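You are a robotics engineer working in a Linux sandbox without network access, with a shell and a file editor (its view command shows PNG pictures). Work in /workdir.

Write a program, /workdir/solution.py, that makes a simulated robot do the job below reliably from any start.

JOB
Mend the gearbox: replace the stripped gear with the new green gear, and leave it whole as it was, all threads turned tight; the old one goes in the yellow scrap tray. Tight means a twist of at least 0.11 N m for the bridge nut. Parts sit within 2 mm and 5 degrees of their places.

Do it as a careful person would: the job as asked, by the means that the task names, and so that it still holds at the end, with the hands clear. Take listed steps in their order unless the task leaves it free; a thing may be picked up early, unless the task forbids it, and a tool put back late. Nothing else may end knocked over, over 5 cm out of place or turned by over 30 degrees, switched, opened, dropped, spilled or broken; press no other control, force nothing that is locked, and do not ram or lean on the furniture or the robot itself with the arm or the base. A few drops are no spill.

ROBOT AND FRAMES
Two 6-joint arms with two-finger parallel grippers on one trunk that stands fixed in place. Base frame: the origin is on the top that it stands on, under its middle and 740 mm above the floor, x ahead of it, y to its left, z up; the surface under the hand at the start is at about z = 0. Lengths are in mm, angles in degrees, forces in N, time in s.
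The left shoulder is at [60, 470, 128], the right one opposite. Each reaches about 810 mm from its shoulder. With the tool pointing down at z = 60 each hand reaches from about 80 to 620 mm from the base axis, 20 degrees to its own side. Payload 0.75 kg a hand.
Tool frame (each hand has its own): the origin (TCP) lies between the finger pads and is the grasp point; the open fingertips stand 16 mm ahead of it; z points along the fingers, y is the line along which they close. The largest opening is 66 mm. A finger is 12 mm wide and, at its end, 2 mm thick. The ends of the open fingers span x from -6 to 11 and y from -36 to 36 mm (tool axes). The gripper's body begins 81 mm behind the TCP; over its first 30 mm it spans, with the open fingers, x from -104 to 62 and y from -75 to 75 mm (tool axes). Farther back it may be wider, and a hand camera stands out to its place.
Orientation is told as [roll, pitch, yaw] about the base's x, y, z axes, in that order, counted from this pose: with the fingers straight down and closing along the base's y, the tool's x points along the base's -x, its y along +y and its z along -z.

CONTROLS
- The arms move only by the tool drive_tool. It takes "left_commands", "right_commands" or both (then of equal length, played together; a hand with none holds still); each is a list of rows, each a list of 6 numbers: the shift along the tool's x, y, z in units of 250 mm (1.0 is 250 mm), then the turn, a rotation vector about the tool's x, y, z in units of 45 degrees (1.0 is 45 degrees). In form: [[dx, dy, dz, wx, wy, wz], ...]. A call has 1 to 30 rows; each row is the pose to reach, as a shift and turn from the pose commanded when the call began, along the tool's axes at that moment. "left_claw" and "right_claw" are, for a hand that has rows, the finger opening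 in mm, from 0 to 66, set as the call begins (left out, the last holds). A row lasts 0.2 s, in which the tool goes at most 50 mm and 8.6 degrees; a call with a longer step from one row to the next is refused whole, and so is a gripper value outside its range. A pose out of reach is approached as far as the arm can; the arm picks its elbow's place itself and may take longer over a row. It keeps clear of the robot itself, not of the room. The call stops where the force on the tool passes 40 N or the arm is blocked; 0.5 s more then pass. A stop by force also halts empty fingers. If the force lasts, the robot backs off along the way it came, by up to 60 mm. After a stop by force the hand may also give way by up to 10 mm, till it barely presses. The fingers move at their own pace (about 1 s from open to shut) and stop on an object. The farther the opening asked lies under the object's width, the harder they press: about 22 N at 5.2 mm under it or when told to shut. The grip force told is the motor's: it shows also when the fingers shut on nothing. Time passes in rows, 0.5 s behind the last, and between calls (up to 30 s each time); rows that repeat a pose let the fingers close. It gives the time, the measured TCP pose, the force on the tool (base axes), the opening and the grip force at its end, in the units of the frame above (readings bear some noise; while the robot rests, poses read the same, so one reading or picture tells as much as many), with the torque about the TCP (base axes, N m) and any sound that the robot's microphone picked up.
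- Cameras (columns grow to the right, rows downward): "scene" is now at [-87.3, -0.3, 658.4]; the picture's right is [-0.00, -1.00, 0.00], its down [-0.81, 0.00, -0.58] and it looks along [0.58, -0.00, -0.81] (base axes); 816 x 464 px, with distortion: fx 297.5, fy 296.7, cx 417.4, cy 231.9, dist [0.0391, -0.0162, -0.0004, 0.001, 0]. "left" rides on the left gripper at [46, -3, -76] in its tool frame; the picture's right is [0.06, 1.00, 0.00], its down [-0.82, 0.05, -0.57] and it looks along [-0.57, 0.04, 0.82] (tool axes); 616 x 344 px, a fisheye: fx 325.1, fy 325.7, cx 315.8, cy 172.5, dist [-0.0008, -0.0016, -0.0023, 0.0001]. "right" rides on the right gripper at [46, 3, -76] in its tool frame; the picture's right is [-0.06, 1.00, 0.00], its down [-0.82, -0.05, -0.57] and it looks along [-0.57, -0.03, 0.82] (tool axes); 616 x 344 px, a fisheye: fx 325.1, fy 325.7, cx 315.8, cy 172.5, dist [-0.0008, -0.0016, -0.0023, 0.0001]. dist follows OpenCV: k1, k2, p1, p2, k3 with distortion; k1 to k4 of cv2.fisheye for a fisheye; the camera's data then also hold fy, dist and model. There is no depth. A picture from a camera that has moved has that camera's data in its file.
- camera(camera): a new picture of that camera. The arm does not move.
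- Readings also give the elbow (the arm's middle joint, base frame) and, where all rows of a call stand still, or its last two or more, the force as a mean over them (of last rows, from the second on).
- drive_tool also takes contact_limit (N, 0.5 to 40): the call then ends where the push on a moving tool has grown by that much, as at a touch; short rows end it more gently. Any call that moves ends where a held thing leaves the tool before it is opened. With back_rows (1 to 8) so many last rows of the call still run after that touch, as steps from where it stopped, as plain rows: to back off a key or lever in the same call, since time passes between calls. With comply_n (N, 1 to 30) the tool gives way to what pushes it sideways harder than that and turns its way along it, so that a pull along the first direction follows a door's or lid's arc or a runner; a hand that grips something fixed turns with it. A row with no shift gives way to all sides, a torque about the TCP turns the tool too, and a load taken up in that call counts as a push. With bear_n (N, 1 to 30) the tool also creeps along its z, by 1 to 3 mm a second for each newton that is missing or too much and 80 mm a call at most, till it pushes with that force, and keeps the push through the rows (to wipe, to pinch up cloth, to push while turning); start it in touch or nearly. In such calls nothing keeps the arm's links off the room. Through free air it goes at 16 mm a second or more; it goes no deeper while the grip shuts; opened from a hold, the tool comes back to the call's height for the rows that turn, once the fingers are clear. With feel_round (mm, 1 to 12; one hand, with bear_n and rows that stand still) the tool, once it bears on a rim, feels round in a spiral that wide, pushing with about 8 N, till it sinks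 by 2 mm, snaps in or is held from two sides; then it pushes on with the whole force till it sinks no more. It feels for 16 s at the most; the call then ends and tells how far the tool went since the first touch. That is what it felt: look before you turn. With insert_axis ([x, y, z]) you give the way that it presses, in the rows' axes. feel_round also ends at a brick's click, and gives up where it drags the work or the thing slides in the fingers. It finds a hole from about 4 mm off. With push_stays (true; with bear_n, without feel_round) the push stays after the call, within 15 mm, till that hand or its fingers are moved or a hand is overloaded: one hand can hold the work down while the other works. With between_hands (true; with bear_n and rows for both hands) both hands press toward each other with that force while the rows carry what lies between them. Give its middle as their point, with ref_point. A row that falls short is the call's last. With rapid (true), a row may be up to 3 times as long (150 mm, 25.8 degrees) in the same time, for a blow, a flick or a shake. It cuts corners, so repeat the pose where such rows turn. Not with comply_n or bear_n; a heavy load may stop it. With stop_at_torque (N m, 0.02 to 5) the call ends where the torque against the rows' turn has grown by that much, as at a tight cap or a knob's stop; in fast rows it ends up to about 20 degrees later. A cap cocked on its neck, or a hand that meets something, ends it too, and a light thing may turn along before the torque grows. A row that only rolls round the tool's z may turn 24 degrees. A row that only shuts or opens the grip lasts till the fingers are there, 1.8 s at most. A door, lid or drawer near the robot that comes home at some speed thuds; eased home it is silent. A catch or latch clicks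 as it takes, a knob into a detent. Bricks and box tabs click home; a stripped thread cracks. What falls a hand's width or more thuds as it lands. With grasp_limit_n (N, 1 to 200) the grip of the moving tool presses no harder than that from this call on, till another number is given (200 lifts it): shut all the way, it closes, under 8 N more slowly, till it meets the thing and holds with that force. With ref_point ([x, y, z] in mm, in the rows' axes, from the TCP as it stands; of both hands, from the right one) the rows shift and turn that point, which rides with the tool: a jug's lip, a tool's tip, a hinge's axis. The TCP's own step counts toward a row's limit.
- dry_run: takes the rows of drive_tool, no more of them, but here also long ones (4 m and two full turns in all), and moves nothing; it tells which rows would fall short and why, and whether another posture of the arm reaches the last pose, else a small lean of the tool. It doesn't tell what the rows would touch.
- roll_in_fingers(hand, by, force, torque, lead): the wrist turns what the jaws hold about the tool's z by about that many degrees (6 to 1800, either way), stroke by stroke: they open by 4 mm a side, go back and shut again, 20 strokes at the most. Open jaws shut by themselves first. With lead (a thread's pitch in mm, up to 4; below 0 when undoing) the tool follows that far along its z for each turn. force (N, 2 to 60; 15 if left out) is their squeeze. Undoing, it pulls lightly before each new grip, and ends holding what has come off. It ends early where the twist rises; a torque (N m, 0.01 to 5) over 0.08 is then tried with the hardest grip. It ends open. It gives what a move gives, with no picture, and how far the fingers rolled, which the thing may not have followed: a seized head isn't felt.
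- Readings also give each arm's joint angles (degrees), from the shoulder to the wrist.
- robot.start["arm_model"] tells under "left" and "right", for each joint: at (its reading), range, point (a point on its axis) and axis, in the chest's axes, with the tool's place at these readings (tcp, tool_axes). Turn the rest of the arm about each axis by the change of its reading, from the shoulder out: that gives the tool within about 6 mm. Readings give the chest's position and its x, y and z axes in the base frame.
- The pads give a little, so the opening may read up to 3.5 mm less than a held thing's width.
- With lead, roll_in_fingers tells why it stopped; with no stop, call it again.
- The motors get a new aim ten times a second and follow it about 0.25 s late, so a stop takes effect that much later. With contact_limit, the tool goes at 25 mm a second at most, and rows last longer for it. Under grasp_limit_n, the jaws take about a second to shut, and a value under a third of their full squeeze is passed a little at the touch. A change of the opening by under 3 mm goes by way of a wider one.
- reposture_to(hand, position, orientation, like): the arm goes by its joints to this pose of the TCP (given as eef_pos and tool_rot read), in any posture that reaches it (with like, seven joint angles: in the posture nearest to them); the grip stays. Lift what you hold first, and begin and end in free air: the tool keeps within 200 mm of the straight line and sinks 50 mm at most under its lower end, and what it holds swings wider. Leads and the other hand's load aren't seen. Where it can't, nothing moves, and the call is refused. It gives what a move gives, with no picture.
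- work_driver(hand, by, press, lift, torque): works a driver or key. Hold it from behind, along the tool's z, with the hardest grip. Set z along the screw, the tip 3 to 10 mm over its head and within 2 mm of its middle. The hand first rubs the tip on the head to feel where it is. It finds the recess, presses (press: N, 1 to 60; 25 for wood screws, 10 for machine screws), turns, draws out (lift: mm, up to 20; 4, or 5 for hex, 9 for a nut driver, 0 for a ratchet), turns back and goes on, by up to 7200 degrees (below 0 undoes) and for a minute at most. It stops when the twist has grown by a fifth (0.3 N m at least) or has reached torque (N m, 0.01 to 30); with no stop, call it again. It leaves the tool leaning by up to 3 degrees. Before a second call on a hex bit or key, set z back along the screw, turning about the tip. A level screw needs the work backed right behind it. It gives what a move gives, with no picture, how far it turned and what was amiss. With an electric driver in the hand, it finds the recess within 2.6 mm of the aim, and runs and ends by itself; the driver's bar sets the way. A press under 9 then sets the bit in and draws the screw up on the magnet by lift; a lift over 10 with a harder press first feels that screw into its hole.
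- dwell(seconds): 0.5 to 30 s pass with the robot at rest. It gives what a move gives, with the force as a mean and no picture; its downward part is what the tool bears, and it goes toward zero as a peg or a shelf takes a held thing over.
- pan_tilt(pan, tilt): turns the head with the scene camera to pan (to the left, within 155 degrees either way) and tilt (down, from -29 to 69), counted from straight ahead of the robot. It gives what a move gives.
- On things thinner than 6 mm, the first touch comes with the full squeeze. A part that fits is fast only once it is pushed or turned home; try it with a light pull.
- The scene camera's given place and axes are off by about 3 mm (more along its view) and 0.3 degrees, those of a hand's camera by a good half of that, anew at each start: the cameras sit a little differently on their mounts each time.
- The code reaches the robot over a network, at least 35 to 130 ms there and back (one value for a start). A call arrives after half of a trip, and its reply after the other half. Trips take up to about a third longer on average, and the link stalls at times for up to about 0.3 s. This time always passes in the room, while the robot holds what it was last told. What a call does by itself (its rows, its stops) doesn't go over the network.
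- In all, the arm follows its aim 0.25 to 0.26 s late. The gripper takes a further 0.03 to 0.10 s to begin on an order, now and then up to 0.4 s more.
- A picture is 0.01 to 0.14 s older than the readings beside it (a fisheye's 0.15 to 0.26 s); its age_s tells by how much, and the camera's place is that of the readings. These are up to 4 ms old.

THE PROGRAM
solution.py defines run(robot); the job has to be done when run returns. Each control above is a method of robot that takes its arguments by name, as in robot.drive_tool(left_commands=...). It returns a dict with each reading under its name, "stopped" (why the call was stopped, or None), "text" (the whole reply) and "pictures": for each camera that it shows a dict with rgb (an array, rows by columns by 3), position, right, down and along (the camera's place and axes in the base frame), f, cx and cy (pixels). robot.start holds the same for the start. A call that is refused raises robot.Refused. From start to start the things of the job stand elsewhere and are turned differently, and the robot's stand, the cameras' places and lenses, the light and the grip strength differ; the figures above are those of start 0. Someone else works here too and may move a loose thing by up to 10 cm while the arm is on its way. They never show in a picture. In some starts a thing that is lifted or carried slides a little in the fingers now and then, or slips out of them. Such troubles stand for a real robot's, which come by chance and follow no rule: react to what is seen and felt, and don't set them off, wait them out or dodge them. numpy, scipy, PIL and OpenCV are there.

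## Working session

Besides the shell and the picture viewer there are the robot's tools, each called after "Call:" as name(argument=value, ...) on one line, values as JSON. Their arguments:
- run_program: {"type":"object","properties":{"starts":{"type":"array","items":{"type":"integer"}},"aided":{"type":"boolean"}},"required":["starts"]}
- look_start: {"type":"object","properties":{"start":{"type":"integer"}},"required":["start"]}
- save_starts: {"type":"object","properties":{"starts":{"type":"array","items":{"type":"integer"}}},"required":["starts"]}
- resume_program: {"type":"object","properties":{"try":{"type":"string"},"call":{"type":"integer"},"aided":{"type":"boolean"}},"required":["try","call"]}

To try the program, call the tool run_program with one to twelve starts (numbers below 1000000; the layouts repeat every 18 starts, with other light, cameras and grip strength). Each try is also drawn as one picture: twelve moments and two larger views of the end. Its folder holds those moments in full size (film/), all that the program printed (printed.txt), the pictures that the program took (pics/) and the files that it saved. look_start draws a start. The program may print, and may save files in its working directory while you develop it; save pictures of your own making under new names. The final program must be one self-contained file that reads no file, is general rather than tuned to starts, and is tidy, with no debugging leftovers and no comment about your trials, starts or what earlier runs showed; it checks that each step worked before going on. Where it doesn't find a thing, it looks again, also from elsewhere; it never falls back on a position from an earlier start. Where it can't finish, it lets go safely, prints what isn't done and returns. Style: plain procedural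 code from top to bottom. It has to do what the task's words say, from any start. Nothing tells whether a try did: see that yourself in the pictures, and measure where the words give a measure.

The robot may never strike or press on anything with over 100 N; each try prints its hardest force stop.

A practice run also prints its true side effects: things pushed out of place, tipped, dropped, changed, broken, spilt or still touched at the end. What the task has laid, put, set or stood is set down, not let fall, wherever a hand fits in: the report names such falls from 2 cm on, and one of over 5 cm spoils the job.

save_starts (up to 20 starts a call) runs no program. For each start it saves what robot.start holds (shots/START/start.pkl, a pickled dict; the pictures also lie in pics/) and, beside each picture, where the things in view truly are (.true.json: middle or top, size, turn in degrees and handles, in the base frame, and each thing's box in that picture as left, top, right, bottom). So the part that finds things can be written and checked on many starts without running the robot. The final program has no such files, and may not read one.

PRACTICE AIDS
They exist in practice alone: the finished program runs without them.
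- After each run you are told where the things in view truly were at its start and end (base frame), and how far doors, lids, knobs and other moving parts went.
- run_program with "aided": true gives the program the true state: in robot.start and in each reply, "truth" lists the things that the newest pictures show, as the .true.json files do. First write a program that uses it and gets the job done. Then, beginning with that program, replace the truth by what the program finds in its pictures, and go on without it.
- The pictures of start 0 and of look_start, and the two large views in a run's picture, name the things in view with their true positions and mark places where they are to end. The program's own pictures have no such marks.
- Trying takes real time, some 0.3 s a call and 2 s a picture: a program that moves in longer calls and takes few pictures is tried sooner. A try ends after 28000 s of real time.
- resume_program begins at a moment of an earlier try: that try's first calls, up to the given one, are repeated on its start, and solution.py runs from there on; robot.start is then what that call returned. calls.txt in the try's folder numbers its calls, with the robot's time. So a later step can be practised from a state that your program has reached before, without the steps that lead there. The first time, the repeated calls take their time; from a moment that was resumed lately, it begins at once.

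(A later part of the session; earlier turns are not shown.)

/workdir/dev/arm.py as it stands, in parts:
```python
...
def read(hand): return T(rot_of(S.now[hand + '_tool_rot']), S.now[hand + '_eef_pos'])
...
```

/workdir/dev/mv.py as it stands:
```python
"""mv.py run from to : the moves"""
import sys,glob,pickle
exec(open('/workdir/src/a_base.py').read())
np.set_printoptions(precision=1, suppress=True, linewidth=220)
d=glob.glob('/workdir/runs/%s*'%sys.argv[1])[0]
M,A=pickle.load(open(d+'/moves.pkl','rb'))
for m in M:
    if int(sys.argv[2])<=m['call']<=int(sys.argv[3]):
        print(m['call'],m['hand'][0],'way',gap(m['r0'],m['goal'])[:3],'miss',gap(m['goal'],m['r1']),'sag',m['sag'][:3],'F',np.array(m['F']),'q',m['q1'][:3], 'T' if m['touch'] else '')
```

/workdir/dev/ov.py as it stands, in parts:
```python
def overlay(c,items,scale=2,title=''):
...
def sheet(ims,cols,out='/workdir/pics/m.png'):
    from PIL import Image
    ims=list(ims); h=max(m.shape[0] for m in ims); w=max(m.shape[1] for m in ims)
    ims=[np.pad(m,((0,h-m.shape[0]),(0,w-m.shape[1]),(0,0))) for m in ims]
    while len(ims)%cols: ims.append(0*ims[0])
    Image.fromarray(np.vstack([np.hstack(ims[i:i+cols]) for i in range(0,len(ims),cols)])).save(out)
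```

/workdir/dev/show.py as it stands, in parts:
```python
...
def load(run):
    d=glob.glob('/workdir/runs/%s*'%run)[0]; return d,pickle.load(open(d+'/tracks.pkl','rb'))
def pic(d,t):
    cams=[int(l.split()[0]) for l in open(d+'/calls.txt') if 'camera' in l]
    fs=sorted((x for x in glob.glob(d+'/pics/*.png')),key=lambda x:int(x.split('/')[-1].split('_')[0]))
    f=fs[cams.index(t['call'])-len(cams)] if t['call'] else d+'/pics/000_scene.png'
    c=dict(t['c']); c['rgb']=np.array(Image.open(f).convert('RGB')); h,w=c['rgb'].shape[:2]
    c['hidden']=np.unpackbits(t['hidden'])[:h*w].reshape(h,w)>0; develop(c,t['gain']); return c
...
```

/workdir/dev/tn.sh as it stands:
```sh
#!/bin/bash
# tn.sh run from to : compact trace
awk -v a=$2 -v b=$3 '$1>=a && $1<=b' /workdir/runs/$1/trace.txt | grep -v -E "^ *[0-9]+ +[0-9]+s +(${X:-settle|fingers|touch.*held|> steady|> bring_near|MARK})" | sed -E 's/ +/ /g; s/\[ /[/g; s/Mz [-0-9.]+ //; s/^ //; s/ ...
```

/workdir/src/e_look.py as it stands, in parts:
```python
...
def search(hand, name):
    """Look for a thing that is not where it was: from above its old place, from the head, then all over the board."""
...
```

View /workdir/runs/044_start177/film.png

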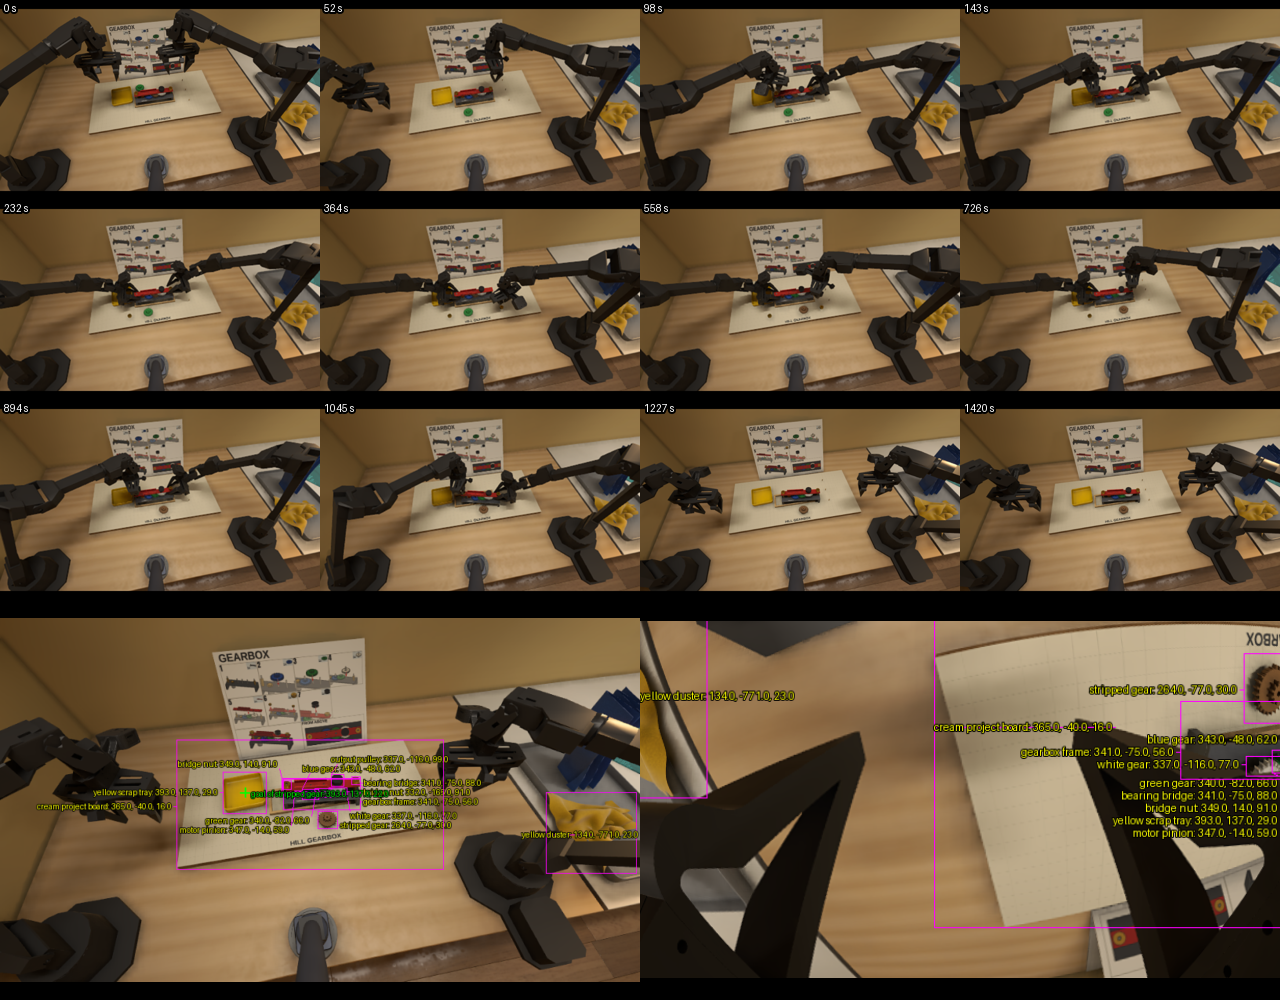

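```bash
cd /workdir; awk '$1>=612 && $1<=646' runs/044_start177/trace.txt | cut -c1-200; python3 dev/mv.py 044_start177 620 640
```

```text
 612  901s   settle left 1.6 -> [  0.2  91.2 113.2] tilt[ 0.1 -0.3] yaw 153.0 F[ 1.7  0.  -1.8] Mz -0.04 w 26.7
 613  905s   settle left 1.5 -> [  0.9  89.7 115.6] tilt[-0.3  0. ] yaw 92.6 F[ 2.2 -2.9 -1.8] Mz -0.06 w 26.7
 615  907s   settle left 1.1 -> [ -0.1  90.5 106.5] tilt[-0.2 -0.3] yaw 92.5 F[-0.8  1.6  0. ] Mz 0.02 w 26.7
 616  908s   fingers left 0.0 -> [ -0.3  91.  106.5] tilt[-0.1 -0.3] yaw 92.4 F[ 1.1 -2.3  1.6] Mz -0.03 w 18.8
 617  914s  stroke left left nut -1.0 10.5 -> [ -0.2  90.7 106.1] tilt[-0.1 -0.3] yaw 152.9 F[-0.3  0.6  0.4] Mz 0.06 w 18.7
 618  915s  fingers left 26.5 -> [  0.1  90.9 106.2] tilt[-0.2 -0.4] yaw 152.6 F[-0.5  0.6 -1.4] Mz -0.04 w 26.7
 620  917s   settle left 1.6 -> [  0.4  90.4 114.2] tilt[ 0.  -0.1] yaw 152.5 F[ 0.3  0.  -2. ] Mz 0.07 w 26.7
 622  922s   settle left 1.5 -> [  0.4  89.4 117.4] tilt[-0.1  0.2] yaw 92.7 F[ 2.2 -3.4  0.7] Mz 0.01 w 26.7
 624  924s   settle left 1.1 -> [  0.3  89.5 107. ] tilt[-0.1  0.1] yaw 92.7 F[-0.2  1.   2. ] Mz 0.06 w 26.7
 625  925s   fingers left 0.0 -> [  0.4  89.7 106.9] tilt[-0.1  0.1] yaw 92.4 F[ 1.6 -1.4  1. ] Mz -0.01 w 18.9
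 626  925s   REPLY ['stopped in row 12 (left hand): the torque grew by the amount asked; the commanded pose is now the measured one']
 626  929s  stroke left left nut -1.0 10.5 -> stopp [ -1.1  91.1 106.7] tilt[ 0.3 -0.1] yaw -15.8 F[-0.9  1.3 -0.2] Mz -0.15 w 17.8
 627  930s  spin -2.5 [ -1.3  91.2 106.8] tilt[ 0.3 -0.2] yaw -17.1 F[-2.   0.7  0.2] Mz 0.23 w 17.8
 628  931s  spin -2.5 [ -1.5  91.3 106.8] tilt[ 0.4 -0.2] yaw -19.3 F[ 0.3 -1.6  2.5] Mz 0.24 w 17.8
 629  932s  spin -2.5 [ -1.6  91.4 106.7] tilt[ 0.3 -0.3] yaw -21.7 F[-0.9  0.6  3.1] Mz 0.26 w 17.9
 630  933s  spin -2.5 [ -1.9  91.5 106.7] tilt[ 0.4 -0.3] yaw -24.2 F[-2.1  0.4  1.7] Mz 0.24 w 18.0
 631  934s  spin -2.5 [ -2.2  91.6 106.8] tilt[ 0.4 -0.4] yaw -26.9 F[-2.8  1.2  2.7] Mz 0.24 w 18.1
 632  935s  spin -2.5 [ -2.4  91.6 106.8] tilt[ 0.4 -0.4] yaw -29.4 F[-1.9  1.1  1.8] Mz 0.29 w 18.1
 633  936s  spin -2.5 [ -2.4  91.9 106.7] tilt[ 0.5 -0.5] yaw -32.1 F[ 0.4 -0.4  4.2] Mz 0.24 w 18.1
 634  937s  spin -2.5 [ -2.6  92.3 106.7] tilt[ 0.6 -0.6] yaw -34.8 F[-1.9  2.9  3.2] Mz 0.12 w 18.0
 635  939s  > steady right
 636  940s    touch [  6.3 -86.  108.1] tilt[ -1. -53.] yaw 89.7 F[ 0.9  0.2 -6.2] Mz -0.02 w 41.7
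 639  943s   travel right 42.0 -> [   1.9 -115.2  142.9] tilt[ -0.5 -50.8] yaw 90.8 F[ 3.8  3.4 -3.1] Mz 0.01 w 41.8
 640  943s   TRUE blue gear [-1, 8, 83] y-92 t17; green gear [-2, -23, 97] y-95 t17; white gear [-3, -53, 118] y-89 t17; bearing bridge [-1, -10, 116] y-93 t17; bridge nut [2, 76, 92] y47 t17; bridge 
 640  943s   sight right -> False 0.05/12 0.07/17 0.16/36 0.18/40 0.04/9 0.04/9 0.20/45 0.20/47 err [ 1.1 -3.   8.4  2.4 -0.1 -0.1]
 640  943s  SETBACK the right hand does not see the gearbox
 640  943s  STEP 8 screw_on left nut
 640  943s  > steady right
 643  950s   travel right 66.0 -> [  1.7 -91.  174.3] tilt[-0.1  0.1] yaw 89.6 F[-3.3 -4.5 -1.1] Mz 0.02 w 65.8
 644  950s   TRUE blue gear [-13, -1, 62] y-100 t0; green gear [-20, -35, 66] y-102 t0; white gear [-26, -69, 77] y-98 t0; bearing bridge [-18, -27, 88] y-101 t0; bridge nut [-1, 61, 91] y40 t0; bridg
 644  950s   sight right -> True 0.07/34 0.07/32 0.11/55 0.07/34 0.18/82 0.20/90 0.07/32 0.61/203 0.10/44 0.08/34 0.18/93 0.19/88 err [24.8 29.1  3.9 -0.2  3.2 12.3]
 646  958s   travel right 42.0 -> [   1.2 -114.6  140.5] tilt[  0. -51.] yaw 90.6 F[-0.5  0.8  2. ] Mz -0.01 w 41.8
620 l way [ 1.6 -0.3  2.3] miss [ 0.4  0.4 -0.8  0.2 -0.  -0.1] sag [ -5.6   3.7 -13.8] F [ 0.3  0.  -2. ] q [55.8 32.5 64.3] 
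622 l way [-1.4  1.7 -2.6] miss [ 0.4 -0.6  2.4 -0.3 -0.1  0.3] sag [ -5.8   3.5 -13.6] F [ 2.2 -3.4  0.7] q [55.8 32.4 63.9] 
623 l way [ -0.4   0.6 -11.1] miss [ 0.6 -0.8  2.4 -0.2 -0.1 -0. ] sag [ -5.9   3.7 -14.4] F [0.2 0.1 1.5] q [55.8 32.7 65.1] 
624 l way [-0.6  0.8 -2.4] miss [ 0.3 -0.5  0.7 -0.1 -0.1 -0. ] sag [ -6.1   4.  -15.3] F [-0.2  1.   2. ] q [55.8 32.8 65.3] 
636 r way [-0. -0. 25.] miss [ 1.1  2.5 10.   1.2 -0.3 -0.1] sag [-1.5 -0.7 -3.4] F [ 0.9  0.2 -6.2] q [ 33.8  10.1 118.2] T
637 r way [-0.  -0.  26.4] miss [ 1.6  1.2  7.9  0.7 -0.7 -0.2] sag [-1.5 -0.7 -3.4] F [-1.   1.  -4.9] q [ 33.8   6.3 115.9] 
639 r way [-3.5 -4.2 -6.8] miss [ 1.9  1.8  7.9  0.8 -0.7 -0. ] sag [-2.  -1.1 -4.8] F [ 3.8  3.4 -3.1] q [ 30.6   3.1 118.6] 
```

```bash
cd /workdir && X="fingers|MARK" W=210 dev/tn.sh 044_start182 380 425
```

```text
381 locate right right nut 8.0 -> True 1.00/54 [-88.9 -137.2 18.5][0.4 -0.4 -0.2]
382 settle right 1.2 3.0 -> [-89.3 -137. 40.7] yaw 89.7 F[0.8 1.7 0.2] w 33.6
383 take right right nut -> [-89.9 -138.1 40.7] yaw 89.7 F[-0.3 -1.4 0.9] w 18.8 held [-88.9 -137.2 18.5][0.4 -0.4 -0.2]
385 TRUE bridge nut [-90, -140, 47] y89 t0
385 inspect right -> 1.00/31 1.00/31 0.71/22 1.00/31 off [-0. 1.2 2. 1.8 0.1 -0.2]
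385 > steady left
388 travel right -> [-2.4 -89.1 133.3] yaw 90.1 F[0.4 2.1 0.8] w 18.8 held [-2.5 -89.5 110.3][0. 0.1 0.3]
389 TRUE bridge nut [-2, -89, 116] y89 t1
389 inspect right -> 0.48/12 0.38/10 0.27/7 0.48/12 off [-0. 1.2 2. 1.8 0.1 -0.2]
389 sight right -> True 0.82/132 err [6.8 2.5 1.2 -1.5 -0.3 1.4]
392 settle right 1.2 -> [-0.1 -90.1 123.3] yaw 89.9 F[1.8 1.7 -0.9] w 18.8 held [-0.1 -90.6 100.3][-0.1 0.1 0.1]
393 TRUE bridge nut [-87, 139, 24] y97 t0; bridge nut [0, -89, 106] y89 t1
393 inspect right -> 0.87/27 0.53/16 0.55/16 0.84/26 off [-0.1 1.6 1.3 2.2 0.1 -0.1]
393 sight right -> True 0.83/105 err [6.7 2.5 1. -1.5 -0.3 1.5]
397 settle right -> [-0.6 -90.5 122.1] yaw 89.6 F[0.8 1.8 -0.9] w 18.8 held [-0.7 -91.3 99.9][-0.3 0.3 -0.2]
397 > feel_in right 95.3 6.0
398 touch [1. -86.9 116. ] yaw 89.6 F[1.4 2.6 10.4] w 18.8 held [1.2 -87.4 93.8][0.7 -0.3 -0.2]
398 lower right 89.3 -0.3 -0.6 -> 93.75 [1. -86.9 116. ] yaw 89.6 F[1.4 2.6 10.4] w 18.8 held [1.2 -87.4 93.8][0.7 -0.3 -0.2]
399 touch [0.9 -86.6 115. ] yaw 89.8 F[1.3 1.9 9.9] w 18.8 held [1.1 -87. 92.8][0.8 -0.4 0. ]
399 lower right 87.8 -0.3 -0.6 -> 92.75 [0.9 -86.6 115. ] yaw 89.8 F[1.3 1.9 9.9] w 18.8 held [1.1 -87. 92.8][0.8 -0.4 0. ]
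400 touch [1. -86.5 114.7] yaw 90.0 F[-2. -0.2 8.9] w 18.8 held [1.2 -86.9 92.4][0.9 -0.4 0.2]
400 lower right 86.0 -> 92.44 [1. -86.5 114.7] yaw 90.0 F[-2. -0.2 8.9] w 18.8 held [1.2 -86.9 92.4][0.9 -0.4 0.2]
401 let_go right 26.5 -> [-0.3 -87.2 111.4] yaw 90.1 F[-0.5 -1.1 -1.9] w 26.9
403 settle right 1.6 -> [0.2 -90.5 118.9] yaw 90.0 F[2.9 3. 0.4] w 26.9
404 TRUE bridge nut [5, -77, 94] y161 t90
404 sight right -> True 0.62/119 err [6.6 2.3 1.1 -1.5 -0.2 1.5]
406 settle right 1.6 -> [1. -89.6 116.5] yaw 89.9 F[1.1 -0.1 2.5] w 26.9
407 settle right 1.5 -> [0.7 -89.6 115.3] yaw -160.7 F[0.5 0.7 1.1] w 26.9
408 settle right 1.1 -> [0.4 -89.3 111. ] yaw -160.5 F[0. 1.1 2. ] w 26.9
410 SETBACK the fingers did not get hold of the right nut
410 STEP 7 screw_on right nut
410 > look_on_seat right right nut
413 travel right 66.0 -> [0.7 -90.4 140.3] yaw 89.9 F[1.5 1. -1.7] w 66.1
414 TRUE bridge nut [-87, 139, 24] y97 t0; bridge nut [-105, -78, 27] y-179 t90
414 locate right right nut 10.0 -> False 0.13/7 [0. -90. 18.][0. 0. 0.]
414 locate right right nut 10.0 -> False 0.13/7 0.13/7 [0. -90. 18.][0. 0. 0.]
414 locate right right nut 10.0 -> False 0.13/7 0.13/7 0.09/5 [0. -90. 18.][0. 0. 0.]
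414 > search right right nut
415 touch [1.5 86. 96.2] yaw -90.2 F[0.6 -0.4 -2.8] w 42.0
418 travel left -> [-103.2 363.8 202.4] yaw -0.3 F[-1.2 1.9 -0.7] w 42.0
421 travel right 66.0 -> [-69.3 -168.2 166.1] yaw 49.4 F[3. 3.5 0.5] w 66.1
422 locate right right nut 25.0 -> False 0.00/0 [0. -90. 18.][0. 0. 0.]
425 travel right -> [-108.6 -292.2 199.2] yaw 0.1 F[-1.5 -0.3 0.3] w 66.1
```

```bash
cd /workdir && python3 - <<'E'
import re,glob
rows=[]
for f in sorted(glob.glob('runs/03[0-9]*/trace.txt')+glob.glob('runs/044*/trace.txt')):
    L=open(f).read().split('\n')
    for i,l in enumerate(L):
        m=re.search(r'lower (left|right) 86\.0 -> ([\d.]+).*F\[([^]]*)\].*held \[([^]]*)\]',l)
        if m:
            pre=[]
            for k in L[i-1::-1]:
                if '> feel_in' in k: break
                mm=re.search(r'lower \w+ [\d.]+ .*?-> ([\d.]+).*F\[([^]]*)\]',k)
                if mm: pre.insert(0,'%.1f/%.0f'%(float(mm[1]),float(mm[2].split()[2])))
            p=[float(x) for x in m[4].split()]
            nxt=next((k for k in L[i+1:i+12] if 'TRUE' in k),'')
            bad=re.findall(r'bridge nut \[[^]]*\] y-?\d+ t(\d+)',nxt)
            sb=any('SETB' in k for k in L[i+1:i+4])
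            rows.append((p[2],f[5:17],m[1][0],p[0],abs(p[1])-90,float(m[3].split()[2]),max(map(int,bad or [0])),sb,' '.join(pre[-4:]),len(pre)))
rows.sort(reverse=True)
print(len(rows))
for r in rows[:22]+rows[-3:]: print('z %.1f %s %s x %.1f y %.1f Fz %.1f tilt %d sb %d | %s n%d'%r)
import numpy as np
print(np.percentile([r[0] for r in rows],[5,25,50,75,95]),np.percentile([np.hypot(r[3],r[4]) for r in rows],[25,50,75,95,100]))
print('first lower count',np.bincount([r[-1] for r in rows]))
E
python3 - <<'E'
import sys; sys.path.insert(0,'/workdir/dev')
from show import *
d,T=load('044_start177'); calls=sorted({t['call'] for t in T if 500<t['call']<650}); print(calls)
ims=[]
for n in [calls[-4],calls[-3],640,644]:
    c=pic(d,[t for t in T if t['call']==n][0]); ims.append(overlay(c,[],1.2,str(n)))
sheet(ims,2)
E
```

```text
124
z 92.9 044_start173 l x -1.1 y 0.7 Fz 5.7 tilt 0 sb 0 | 96.5/5 92.9/7 n2
z 92.4 044_start182 r x 1.2 y -3.1 Fz 8.9 tilt 90 sb 0 | 93.8/10 92.8/10 n2
z 92.4 033_start125 l x 0.4 y 1.1 Fz 9.5 tilt 0 sb 0 | 93.1/0 n1
z 92.3 037_start156 l x 0.3 y 1.6 Fz 6.5 tilt 0 sb 0 | 96.2/10 92.3/4 n2
z 92.2 039_start161 l x 1.3 y 0.3 Fz 7.6 tilt 0 sb 0 | 92.9/0 n1
z 92.2 037_start146 l x 0.1 y 1.8 Fz 4.5 tilt 0 sb 0 | 96.7/5 92.3/2 n2
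z 92.1 044_start178 l x 0.6 y 1.5 Fz 1.6 tilt 0 sb 0 | 96.0/4 92.1/5 n2
z 92.0 039_start163 l x -0.2 y 0.3 Fz 8.6 tilt 0 sb 0 | 92.1/7 n1
z 92.0 039_start160 l x -0.2 y 2.4 Fz 2.7 tilt 0 sb 0 | 96.8/1 92.0/-0 n2
z 92.0 033_start118 l x -0.9 y -0.4 Fz 7.7 tilt 0 sb 0 | 92.0/2 n1
z 91.9 037_start148 l x 1.3 y 1.0 Fz 6.0 tilt 0 sb 0 | 92.0/3 n1
z 91.8 039_start165 l x 0.7 y 0.7 Fz 4.3 tilt 0 sb 0 | 91.8/2 n1
z 91.8 033_start129 l x 0.2 y 0.5 Fz 6.4 tilt 0 sb 0 | 91.8/5 n1
z 91.7 044_start177 l x 0.4 y 1.5 Fz 8.3 tilt 0 sb 0 | 96.1/8 91.8/5 n2
z 91.7 044_start175 l x -0.8 y 1.8 Fz 7.4 tilt 0 sb 0 | 96.4/11 95.0/7 96.4/13 91.8/6 n7
z 91.7 037_start151 l x 0.8 y -0.6 Fz 8.4 tilt 0 sb 0 | 91.7/6 n1
z 91.7 030_start22/ r x 0.9 y -6.1 Fz 10.2 tilt 90 sb 0 | 94.4/10 93.7/8 92.3/6 n3
z 91.6 044_start183 l x -0.8 y 0.6 Fz 1.5 tilt 0 sb 0 | 95.0/8 91.9/0 n2
z 91.6 044_start181 l x 0.4 y 2.2 Fz 6.6 tilt 0 sb 0 | 91.5/7 n1
z 91.6 044_start174 r x 0.0 y 1.1 Fz 11.1 tilt 0 sb 0 | 91.7/8 n1
z 91.6 044_start172 l x -1.1 y -0.2 Fz 10.2 tilt 0 sb 0 | 91.7/2 n1
z 91.5 033_start116 l x -0.9 y 0.8 Fz 6.9 tilt 0 sb 0 | 96.1/12 96.1/13 96.2/13 91.5/7 n7
z 89.3 037_start143 l x 0.1 y 0.7 Fz 7.0 tilt 0 sb 0 | 92.6/4 n1
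z 89.2 030_start34/ l x -0.4 y -1.0 Fz -0.3 tilt 0 sb 0 | 92.7/1 n1
z 88.8 039_start166 l x -1.1 y -0.9 Fz 5.5 tilt 0 sb 0 | 93.4/5 92.7/8 n2
[89.7   90.5   90.9   91.2   92.085] [0.84235672 1.20623203 1.63094203 2.23606798 6.166036  ]
first lower count [ 0 74 37  3  3  2  1  4]
[512, 516, 521, 525, 528, 531, 538, 543, 556, 640, 644, 647]
```

View /workdir/pics/m.png

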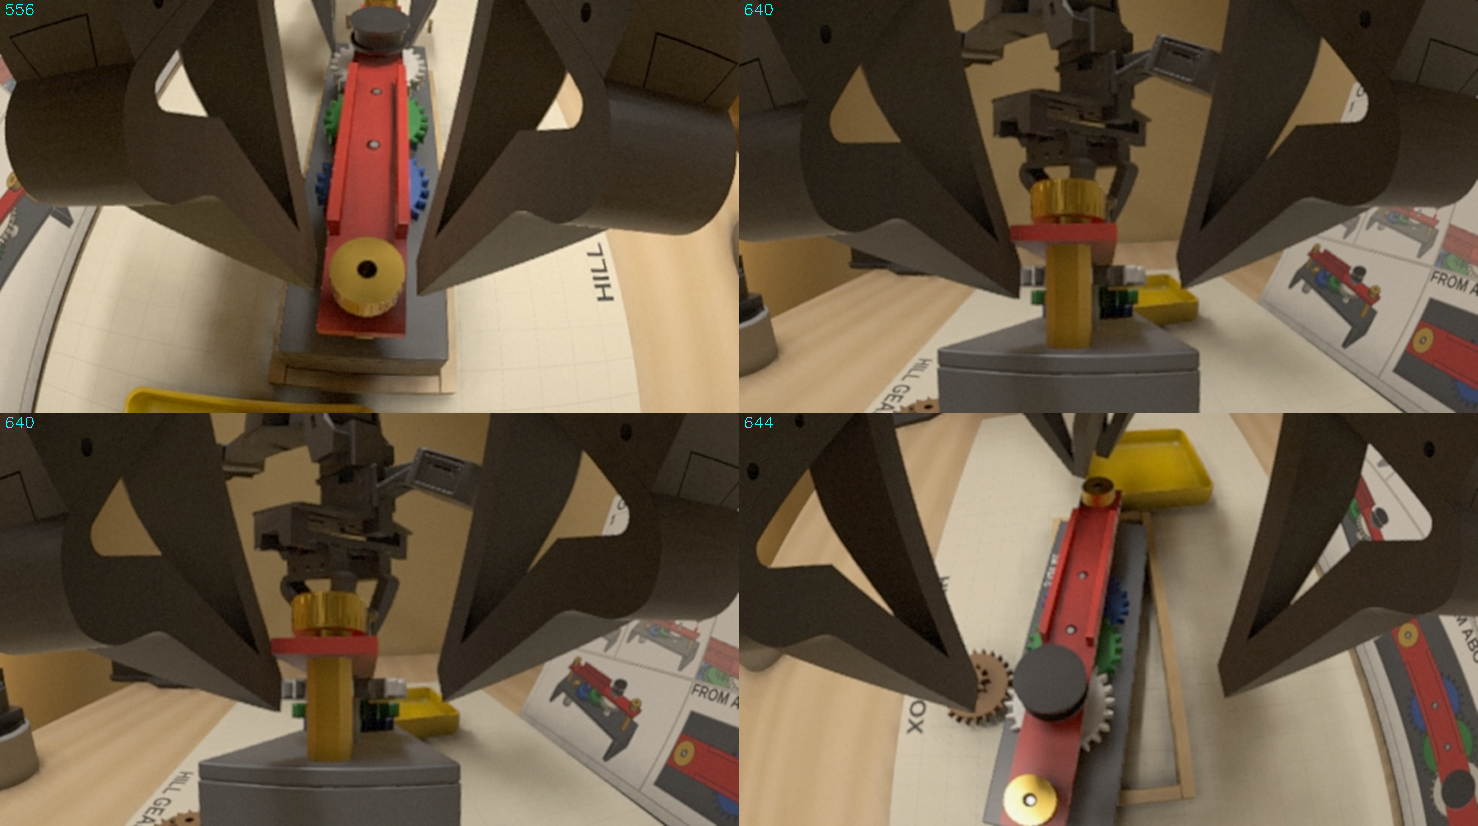

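```bash
cd /workdir && python3 - <<'E'
import re,glob,numpy as np
np.set_printoptions(precision=1,suppress=True,linewidth=200)
land={'left':[],'right':[]}; lift={'left':[],'right':[]}; slips=[]
for f in sorted(glob.glob('runs/03[0-9]*/trace.txt')+glob.glob('runs/044*/trace.txt')):
    last=None
    for l in open(f):
        m=re.search(r'touch \[([^]]*)\] tilt\[([^]]*)\].*F\[([^]]*)\].* w ([\d.]+)',l)
        if m and abs(float(m[2].split()[1]))>40:
            p=[float(x) for x in m[1].split()]; F=[float(x) for x in m[3].split()]; h='left' if p[1]>0 else 'right'
            (land if p[2]<80 else lift)[h].append(p+F)
            if p[2]<80: last=(h,p,F)
        if 'bridge slipped' in l: slips.append((f[5:17],l.split()[0],last))
for n,d in (('land',land),('lift',lift)):
    for h,v in d.items():
        v=np.array(v); print(n,h,len(v)); 
        for k,name in ((0,'x'),(1,'y'),(2,'z'),(5,'Fz')): print('   ',name,np.percentile(v[:,k],[0,2,10,50,90,98,100]))
for s in slips: print(s)
seqs=[]
for f in sorted(glob.glob('runs/03[0-9]*/trace.txt')+glob.glob('runs/044*/trace.txt')):
    cur=[]
    for l in open(f):
        m=re.search(r'spin -2.5.*Mz ([-\d.]+)',l)
        if m: cur.append(float(m[1]))
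        elif cur: seqs.append((f[5:17],cur)); cur=[]
print(len(seqs))
for f,s in seqs:
    if s[-1]<=.24 or min(s[1:] or s)<.2: print(f,s)
E
```

```text
land left 89
    x [0.6 0.7 1.2 2.3 3.3 3.8 4. ]
    y [86.6 86.8 87.2 88.2 89.1 89.5 90.4]
    z [70.9 71.1 71.8 72.6 73.5 73.8 74.5]
    Fz [ 6.5  7.   8.3  9.9 11.9 12.4 13.4]
land right 142
    x [1.2 1.5 2.2 3.5 4.6 5.6 7.1]
    y [-90.4 -89.8 -88.7 -87.8 -86.5 -85.5 -85.2]
    z [70.9 71.  71.5 72.3 73.3 73.6 74.2]
    Fz [ 7.8  9.   9.9 12.2 14.3 15.9 16.3]
lift left 90
    x [-1.4 -0.2  1.5  4.3  7.8  9.   9.2]
    y [79.8 80.7 82.2 85.  89.1 90.7 91.2]
    z [ 93.2  93.6  96.  112.8 115.  116.1 117.5]
    Fz [-4.3 -3.8 -3.5 -2.8 -1.9 -1.5 -0.4]
lift right 142
    x [-1.5 -0.6  1.2  4.5  8.4 10.6 11.6]
    y [-91.5 -90.6 -89.2 -85.5 -82.3 -80.4 -78.2]
    z [ 94.2  94.9  96.1 110.1 114.5 116.  118.4]
    Fz [-6.2 -5.3 -3.6 -2.9 -2.1 -1.3 -1. ]
('030_start18/', '300', ('left', [2.1, 87.7, 72.9], [-1.7, 1.6, 11.5]))
('033_start122', '605', ('left', [1.0, 89.6, 71.3], [-1.2, 2.9, 8.9]))
('037_start143', '315', ('left', [1.1, 88.6, 71.5], [-1.2, -0.6, 8.0]))
('037_start149', '271', ('left', [2.1, 87.2, 72.3], [0.4, 0.7, 11.3]))
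('037_start149', '303', ('left', [1.1, 87.2, 72.1], [0.2, 1.6, 11.1]))
('038_start149', '280', None)
('038_start149', '309', None)
('039_start162', '305', ('left', [3.3, 87.2, 73.4], [-0.6, -1.1, 9.8]))
145
030_start33/ [0.3, 0.3, 0.29, 0.3, 0.29, 0.28, 0.28, 0.04]
031_start22/ [0.25, 0.21, 0.11, 0.21, 0.2, 0.29, 0.33]
031_start41/ [0.17, 0.22, 0.26, 0.29, 0.3, 0.28, 0.22, 0.23]
033_start120 [0.27, 0.29, 0.28, 0.21, 0.26, 0.21, 0.16, 0.14]
033_start125 [0.2, 0.16, 0.08, 0.15, 0.15, 0.14, 0.19, 0.23]
033_start132 [0.29, 0.27, 0.28, 0.27, 0.23, 0.2, 0.19, 0.19]
033_start132 [0.25, 0.29, 0.29, 0.24, 0.2, 0.18, 0.16, 0.11]
033_start132 [0.15, 0.16, 0.18, 0.16, 0.19, 0.17, 0.22, 0.04]
033_start134 [0.29, 0.23, 0.22, 0.21, 0.06, 0.29, 0.36]
037_start146 [0.21, 0.05, 0.15, 0.2, 0.16, 0.04, 0.14, 0.17]
037_start151 [0.06, 0.06, 0.06, 0.09, 0.07, 0.13, 0.14, 0.17]
037_start151 [0.26, 0.21, 0.26, 0.22, 0.25, 0.21, 0.18, 0.12]
037_start151 [0.28, 0.23, 0.22, 0.28, 0.22, 0.24, 0.17, 0.23]
039_start160 [0.25, 0.29, 0.26, 0.28, 0.27, 0.28, 0.15, 0.23]
039_start161 [0.22, 0.19, 0.17, 0.09, 0.14, 0.1, 0.09, 0.13]
039_start166 [0.16, 0.13, 0.15, 0.04, 0.04, 0.06, 0.05, 0.1]
039_start166 [0.25, 0.25, 0.17, 0.22, 0.23, 0.28, 0.33]
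039_start167 [0.2, 0.23, 0.27, 0.27, 0.11, 0.36]
039_start169 [0.28, 0.28, 0.3, 0.23, 0.27, 0.26, 0.17, 0.18]
039_start169 [0.3, 0.28, 0.24, 0.23, 0.19, 0.18, 0.18, 0.0]
039_start170 [0.23, 0.2, 0.16, 0.18, 0.14, -0.01, 0.04, 0.08]
039_start170 [0.15, 0.01, 0.11, 0.09, 0.12, 0.14, 0.19, 0.2]
039_start170 [0.25, 0.23, 0.27, 0.28, 0.2, 0.19, 0.3, 0.32]
039_start170 [0.28, 0.19, 0.24, 0.24, 0.16, 0.15, -0.04, 0.08]
039_start171 [0.25, 0.19, 0.17, 0.16, 0.15, 0.14, 0.0, 0.06]
044_start173 [0.26, 0.29, 0.28, 0.25, 0.29, 0.21, 0.2, 0.16]
044_start173 [0.26, 0.26, 0.26, 0.23, 0.24, 0.16, 0.14, 0.12]
044_start175 [0.28, 0.25, 0.24, 0.23, 0.22, 0.09, 0.17, 0.11]
044_start177 [0.23, 0.25, 0.25, 0.25, 0.2, 0.17, 0.23, 0.32]
044_start177 [0.23, 0.24, 0.26, 0.24, 0.24, 0.29, 0.24, 0.12]
044_start177 [0.12, 0.14, 0.25, 0.17, 0.13, 0.15, 0.16, 0.16]
044_start177 [0.18, 0.11, 0.18, 0.1, 0.08, 0.15, 0.18, 0.18]
044_start177 [0.14, 0.14, 0.15, 0.17, 0.14, 0.18, 0.13, 0.15]
044_start177 [0.05, 0.08, 0.07, 0.06, 0.05, 0.05, 0.04, 0.09]
```

```bash
cd /workdir && python3 - <<'E'
import re,glob,numpy as np,collections
np.set_printoptions(precision=2,suppress=True,linewidth=200)
by=collections.defaultdict(list); offs=[]; tops=[]
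for f in sorted(glob.glob('runs/0[23][0-9]*/trace.txt')+glob.glob('runs/044*/trace.txt')):
    stop='none'; cur=[]
    for l in open(f):
        if 'REPLY' in l: stop=l.split('): ')[-1][:28]
        m=re.search(r'touch \[([^]]*)\] tilt\[([^]]*)\]',l)
        if m and abs(float(m[2].split()[1]))>40:
            z=float(m[1].split()[2])
            if z>80: by[stop].append(z)
            else: stop='none'
        m=re.search(r'lower (left|right) 86\.0 -> ([\d.]+).*held \[([^]]*)\]',l)
        if m and f[5:8]>='030':
            p=[float(x) for x in m[3].split()]; offs.append(round(np.hypot(p[0],abs(p[1])-90),1))
        m=re.search(r'spin -2.5.*Mz ([-\d.]+)',l)
        if m: cur.append(float(m[1]))
        elif cur:
            if f[5:8]>='030': tops.append(round(np.mean(sorted(cur)[-3:]),3))
            cur=[]
for k,v in by.items(): print(k,len(v),np.percentile(v,[0,10,50,90,100]))
print(sorted(offs)[-12:]); print([float(x) for x in sorted(tops)[:30]])
E
grep -n -B22 -A3 "cannot get at the bridge" runs/044_start176/trace.txt | grep -v -E "settle|fingers" | sed -E 's/ +/ /g' | cut -c1-200
```

```text
none 109 [ 93.2  94.7  96.6  98.9 115.5]
the torque grew by the amoun 174 [108.1  111.23 113.1  114.9  117.7 ]
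 100  158s    REPLY ['heard: 1 [97.9 97.9 97.9 97.9 97.9]
 209  335s    REPLY ['heard: 1 [95.6 95.6 95.6 95.6 95.6]
the held thing left the tool 5 [112.8  112.84 113.2  116.56 118.4 ]
the force on the tool passed 1 [110.8 110.8 110.8 110.8 110.8]
[np.float64(1.9), np.float64(2.0), np.float64(2.0), np.float64(2.2), np.float64(2.2), np.float64(2.2), np.float64(2.4), np.float64(2.4), np.float64(2.5), np.float64(2.5), np.float64(3.3), np.float64(6.2)]
[0.08, 0.147, 0.147, 0.167, 0.18, 0.18, 0.193, 0.193, 0.193, 0.197, 0.203, 0.203, 0.207, 0.223, 0.233, 0.237, 0.25, 0.25, 0.25, 0.253, 0.257, 0.257, 0.26, 0.26, 0.26, 0.263, 0.263, 0.263, 0.263, 0.267]
282- 315 445s touch [ 1.9 -11.1 95.9] tilt[ -0.5 -16.8] yaw -90.1 F[ 1. -0.3 1.7] Mz 0.05 w 49.9 held [ 1.8 -7.2 75.9][ 0. -0.3 -0.2]
283- 315 445s lower right 75.5 -0.3 -0.6 -> 75.90 [ 1.9 -11.1 95.9] tilt[ -0.5 -16.8] yaw -90.1 F[ 1. -0.3 1.7] Mz 0.05 w 49.9 held [ 1.8 -7.2 75.9][ 0. -0.3 -0.2]
284- 316 447s touch [ 2.4 -11.1 85.2] tilt[ -0.7 -16.9] yaw -90.3 F[0.2 0. 3.1] Mz -0.01 w 49.9 held [ 2.4 -7.1 65.2][ 0.1 -0.4 -0.4]
285- 317 450s touch [ 2.6 -11.3 75.1] tilt[ -0.6 -16.9] yaw -90.2 F[ 1.9 -0.6 3.7] Mz -0.01 w 49.9 held [ 2.6 -7.3 55.1][ 0.1 -0.4 -0.3]
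286- 318 451s touch [ 2.7 -11.2 74.2] tilt[ -0.6 -17. ] yaw -90.2 F[ 0.1 -3.3 9.3] Mz -0.01 w 49.7 held [ 2.7 -7.1 54.2][ 0.2 -0.4 -0.3]
287- 318 451s lower right 50.0 0.0 0.0 0.0 -> 54.21 [ 2.7 -11.2 74.2] tilt[ -0.6 -17. ] yaw -90.2 F[ 0.1 -3.3 9.3] Mz -0.01 w 49.7 held [ 2.7 -7.1 54.2][ 0.2 -0.4 -0.3]
289- 319 452s let_go right 66.0 -> [ 2.6 -11.5 72.8] tilt[ -0.5 -16.8] yaw -90.1 F[0.2 0.6 0.1] Mz -0.03 w 65.8
290- 321 454s TRUE blue gear [0, 27, 62] y-87 t0; green gear [0, -7, 66] y-119 t0; white gear [69, 33, 40] y-96 t42; bearing bridge [94, 68, 43] y-115 t42; bridge nut [-88, -139, 24] y79 t0; output pu
291- 321 454s sight right -> True 0.87/187 err [ 10.4 -10.5 -2. -3.5 -1.3 5.1]
292- 322 455s MARK 6 call 322
293- 322 455s STEP 6 fit_bridge bridge
294- 322 455s > pick right bridge
295- 324 458s travel right 44.0 -> [87.8 -8.3 99.5] tilt[ 0.1 -5.1] yaw -89.8 F[0.6 0.2 1.5] Mz -0.07 w 43.7
296- 325 458s TRUE output pulley [82, 28, 56] y-96 t42
297- 325 458s locate right bridge 35.0 -> False 0.05/5 [87.2 -0.7 37.5][-10.2 0.2 0.2]
298- 325 458s locate right bridge 25.0 -> False 0.05/5 0.00/0 [87.2 -0.7 37.5][-10.2 0.2 0.2]
299- 325 458s > search right bridge
300- 326 459s touch [ 3.2 90. 94.8] tilt[-0.5 51.1] yaw -90.2 F[ 0.1 -0.2 -2.1] Mz -0.04 w 41.6
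301- 329 466s travel left -> [-53.2 426.7 203. ] tilt[-0.6 1.6] yaw -0.4 F[-1.3 1.7 -0.8] Mz -0.05 w 41.6
302- 332 473s travel right 66.0 -> [ 16.9 -79.4 166.9] tilt[-0.3 -0.5] yaw 47.4 F[ 2.4 2.6 -0.1] Mz -0.03 w 65.8
303- 333 473s locate right bridge 25.0 -> True 0.11/22 0.43/61 0.83/161 0.47/90 [89.8 71.4 34.8][ 3.6 42.6 -25.9]
304: 333 473s SETBACK the right hand cannot get at the bridge
305- 333 473s STEP 6 fit_bridge bridge
306- 333 473s > pick right bridge
307- 336 482s travel right 44.0 -> [95.6 67.2 93.6] tilt[ 8.4 -13.9] yaw -118.5 F[0.5 0.3 1.6] Mz -0.04 w 43.7
```

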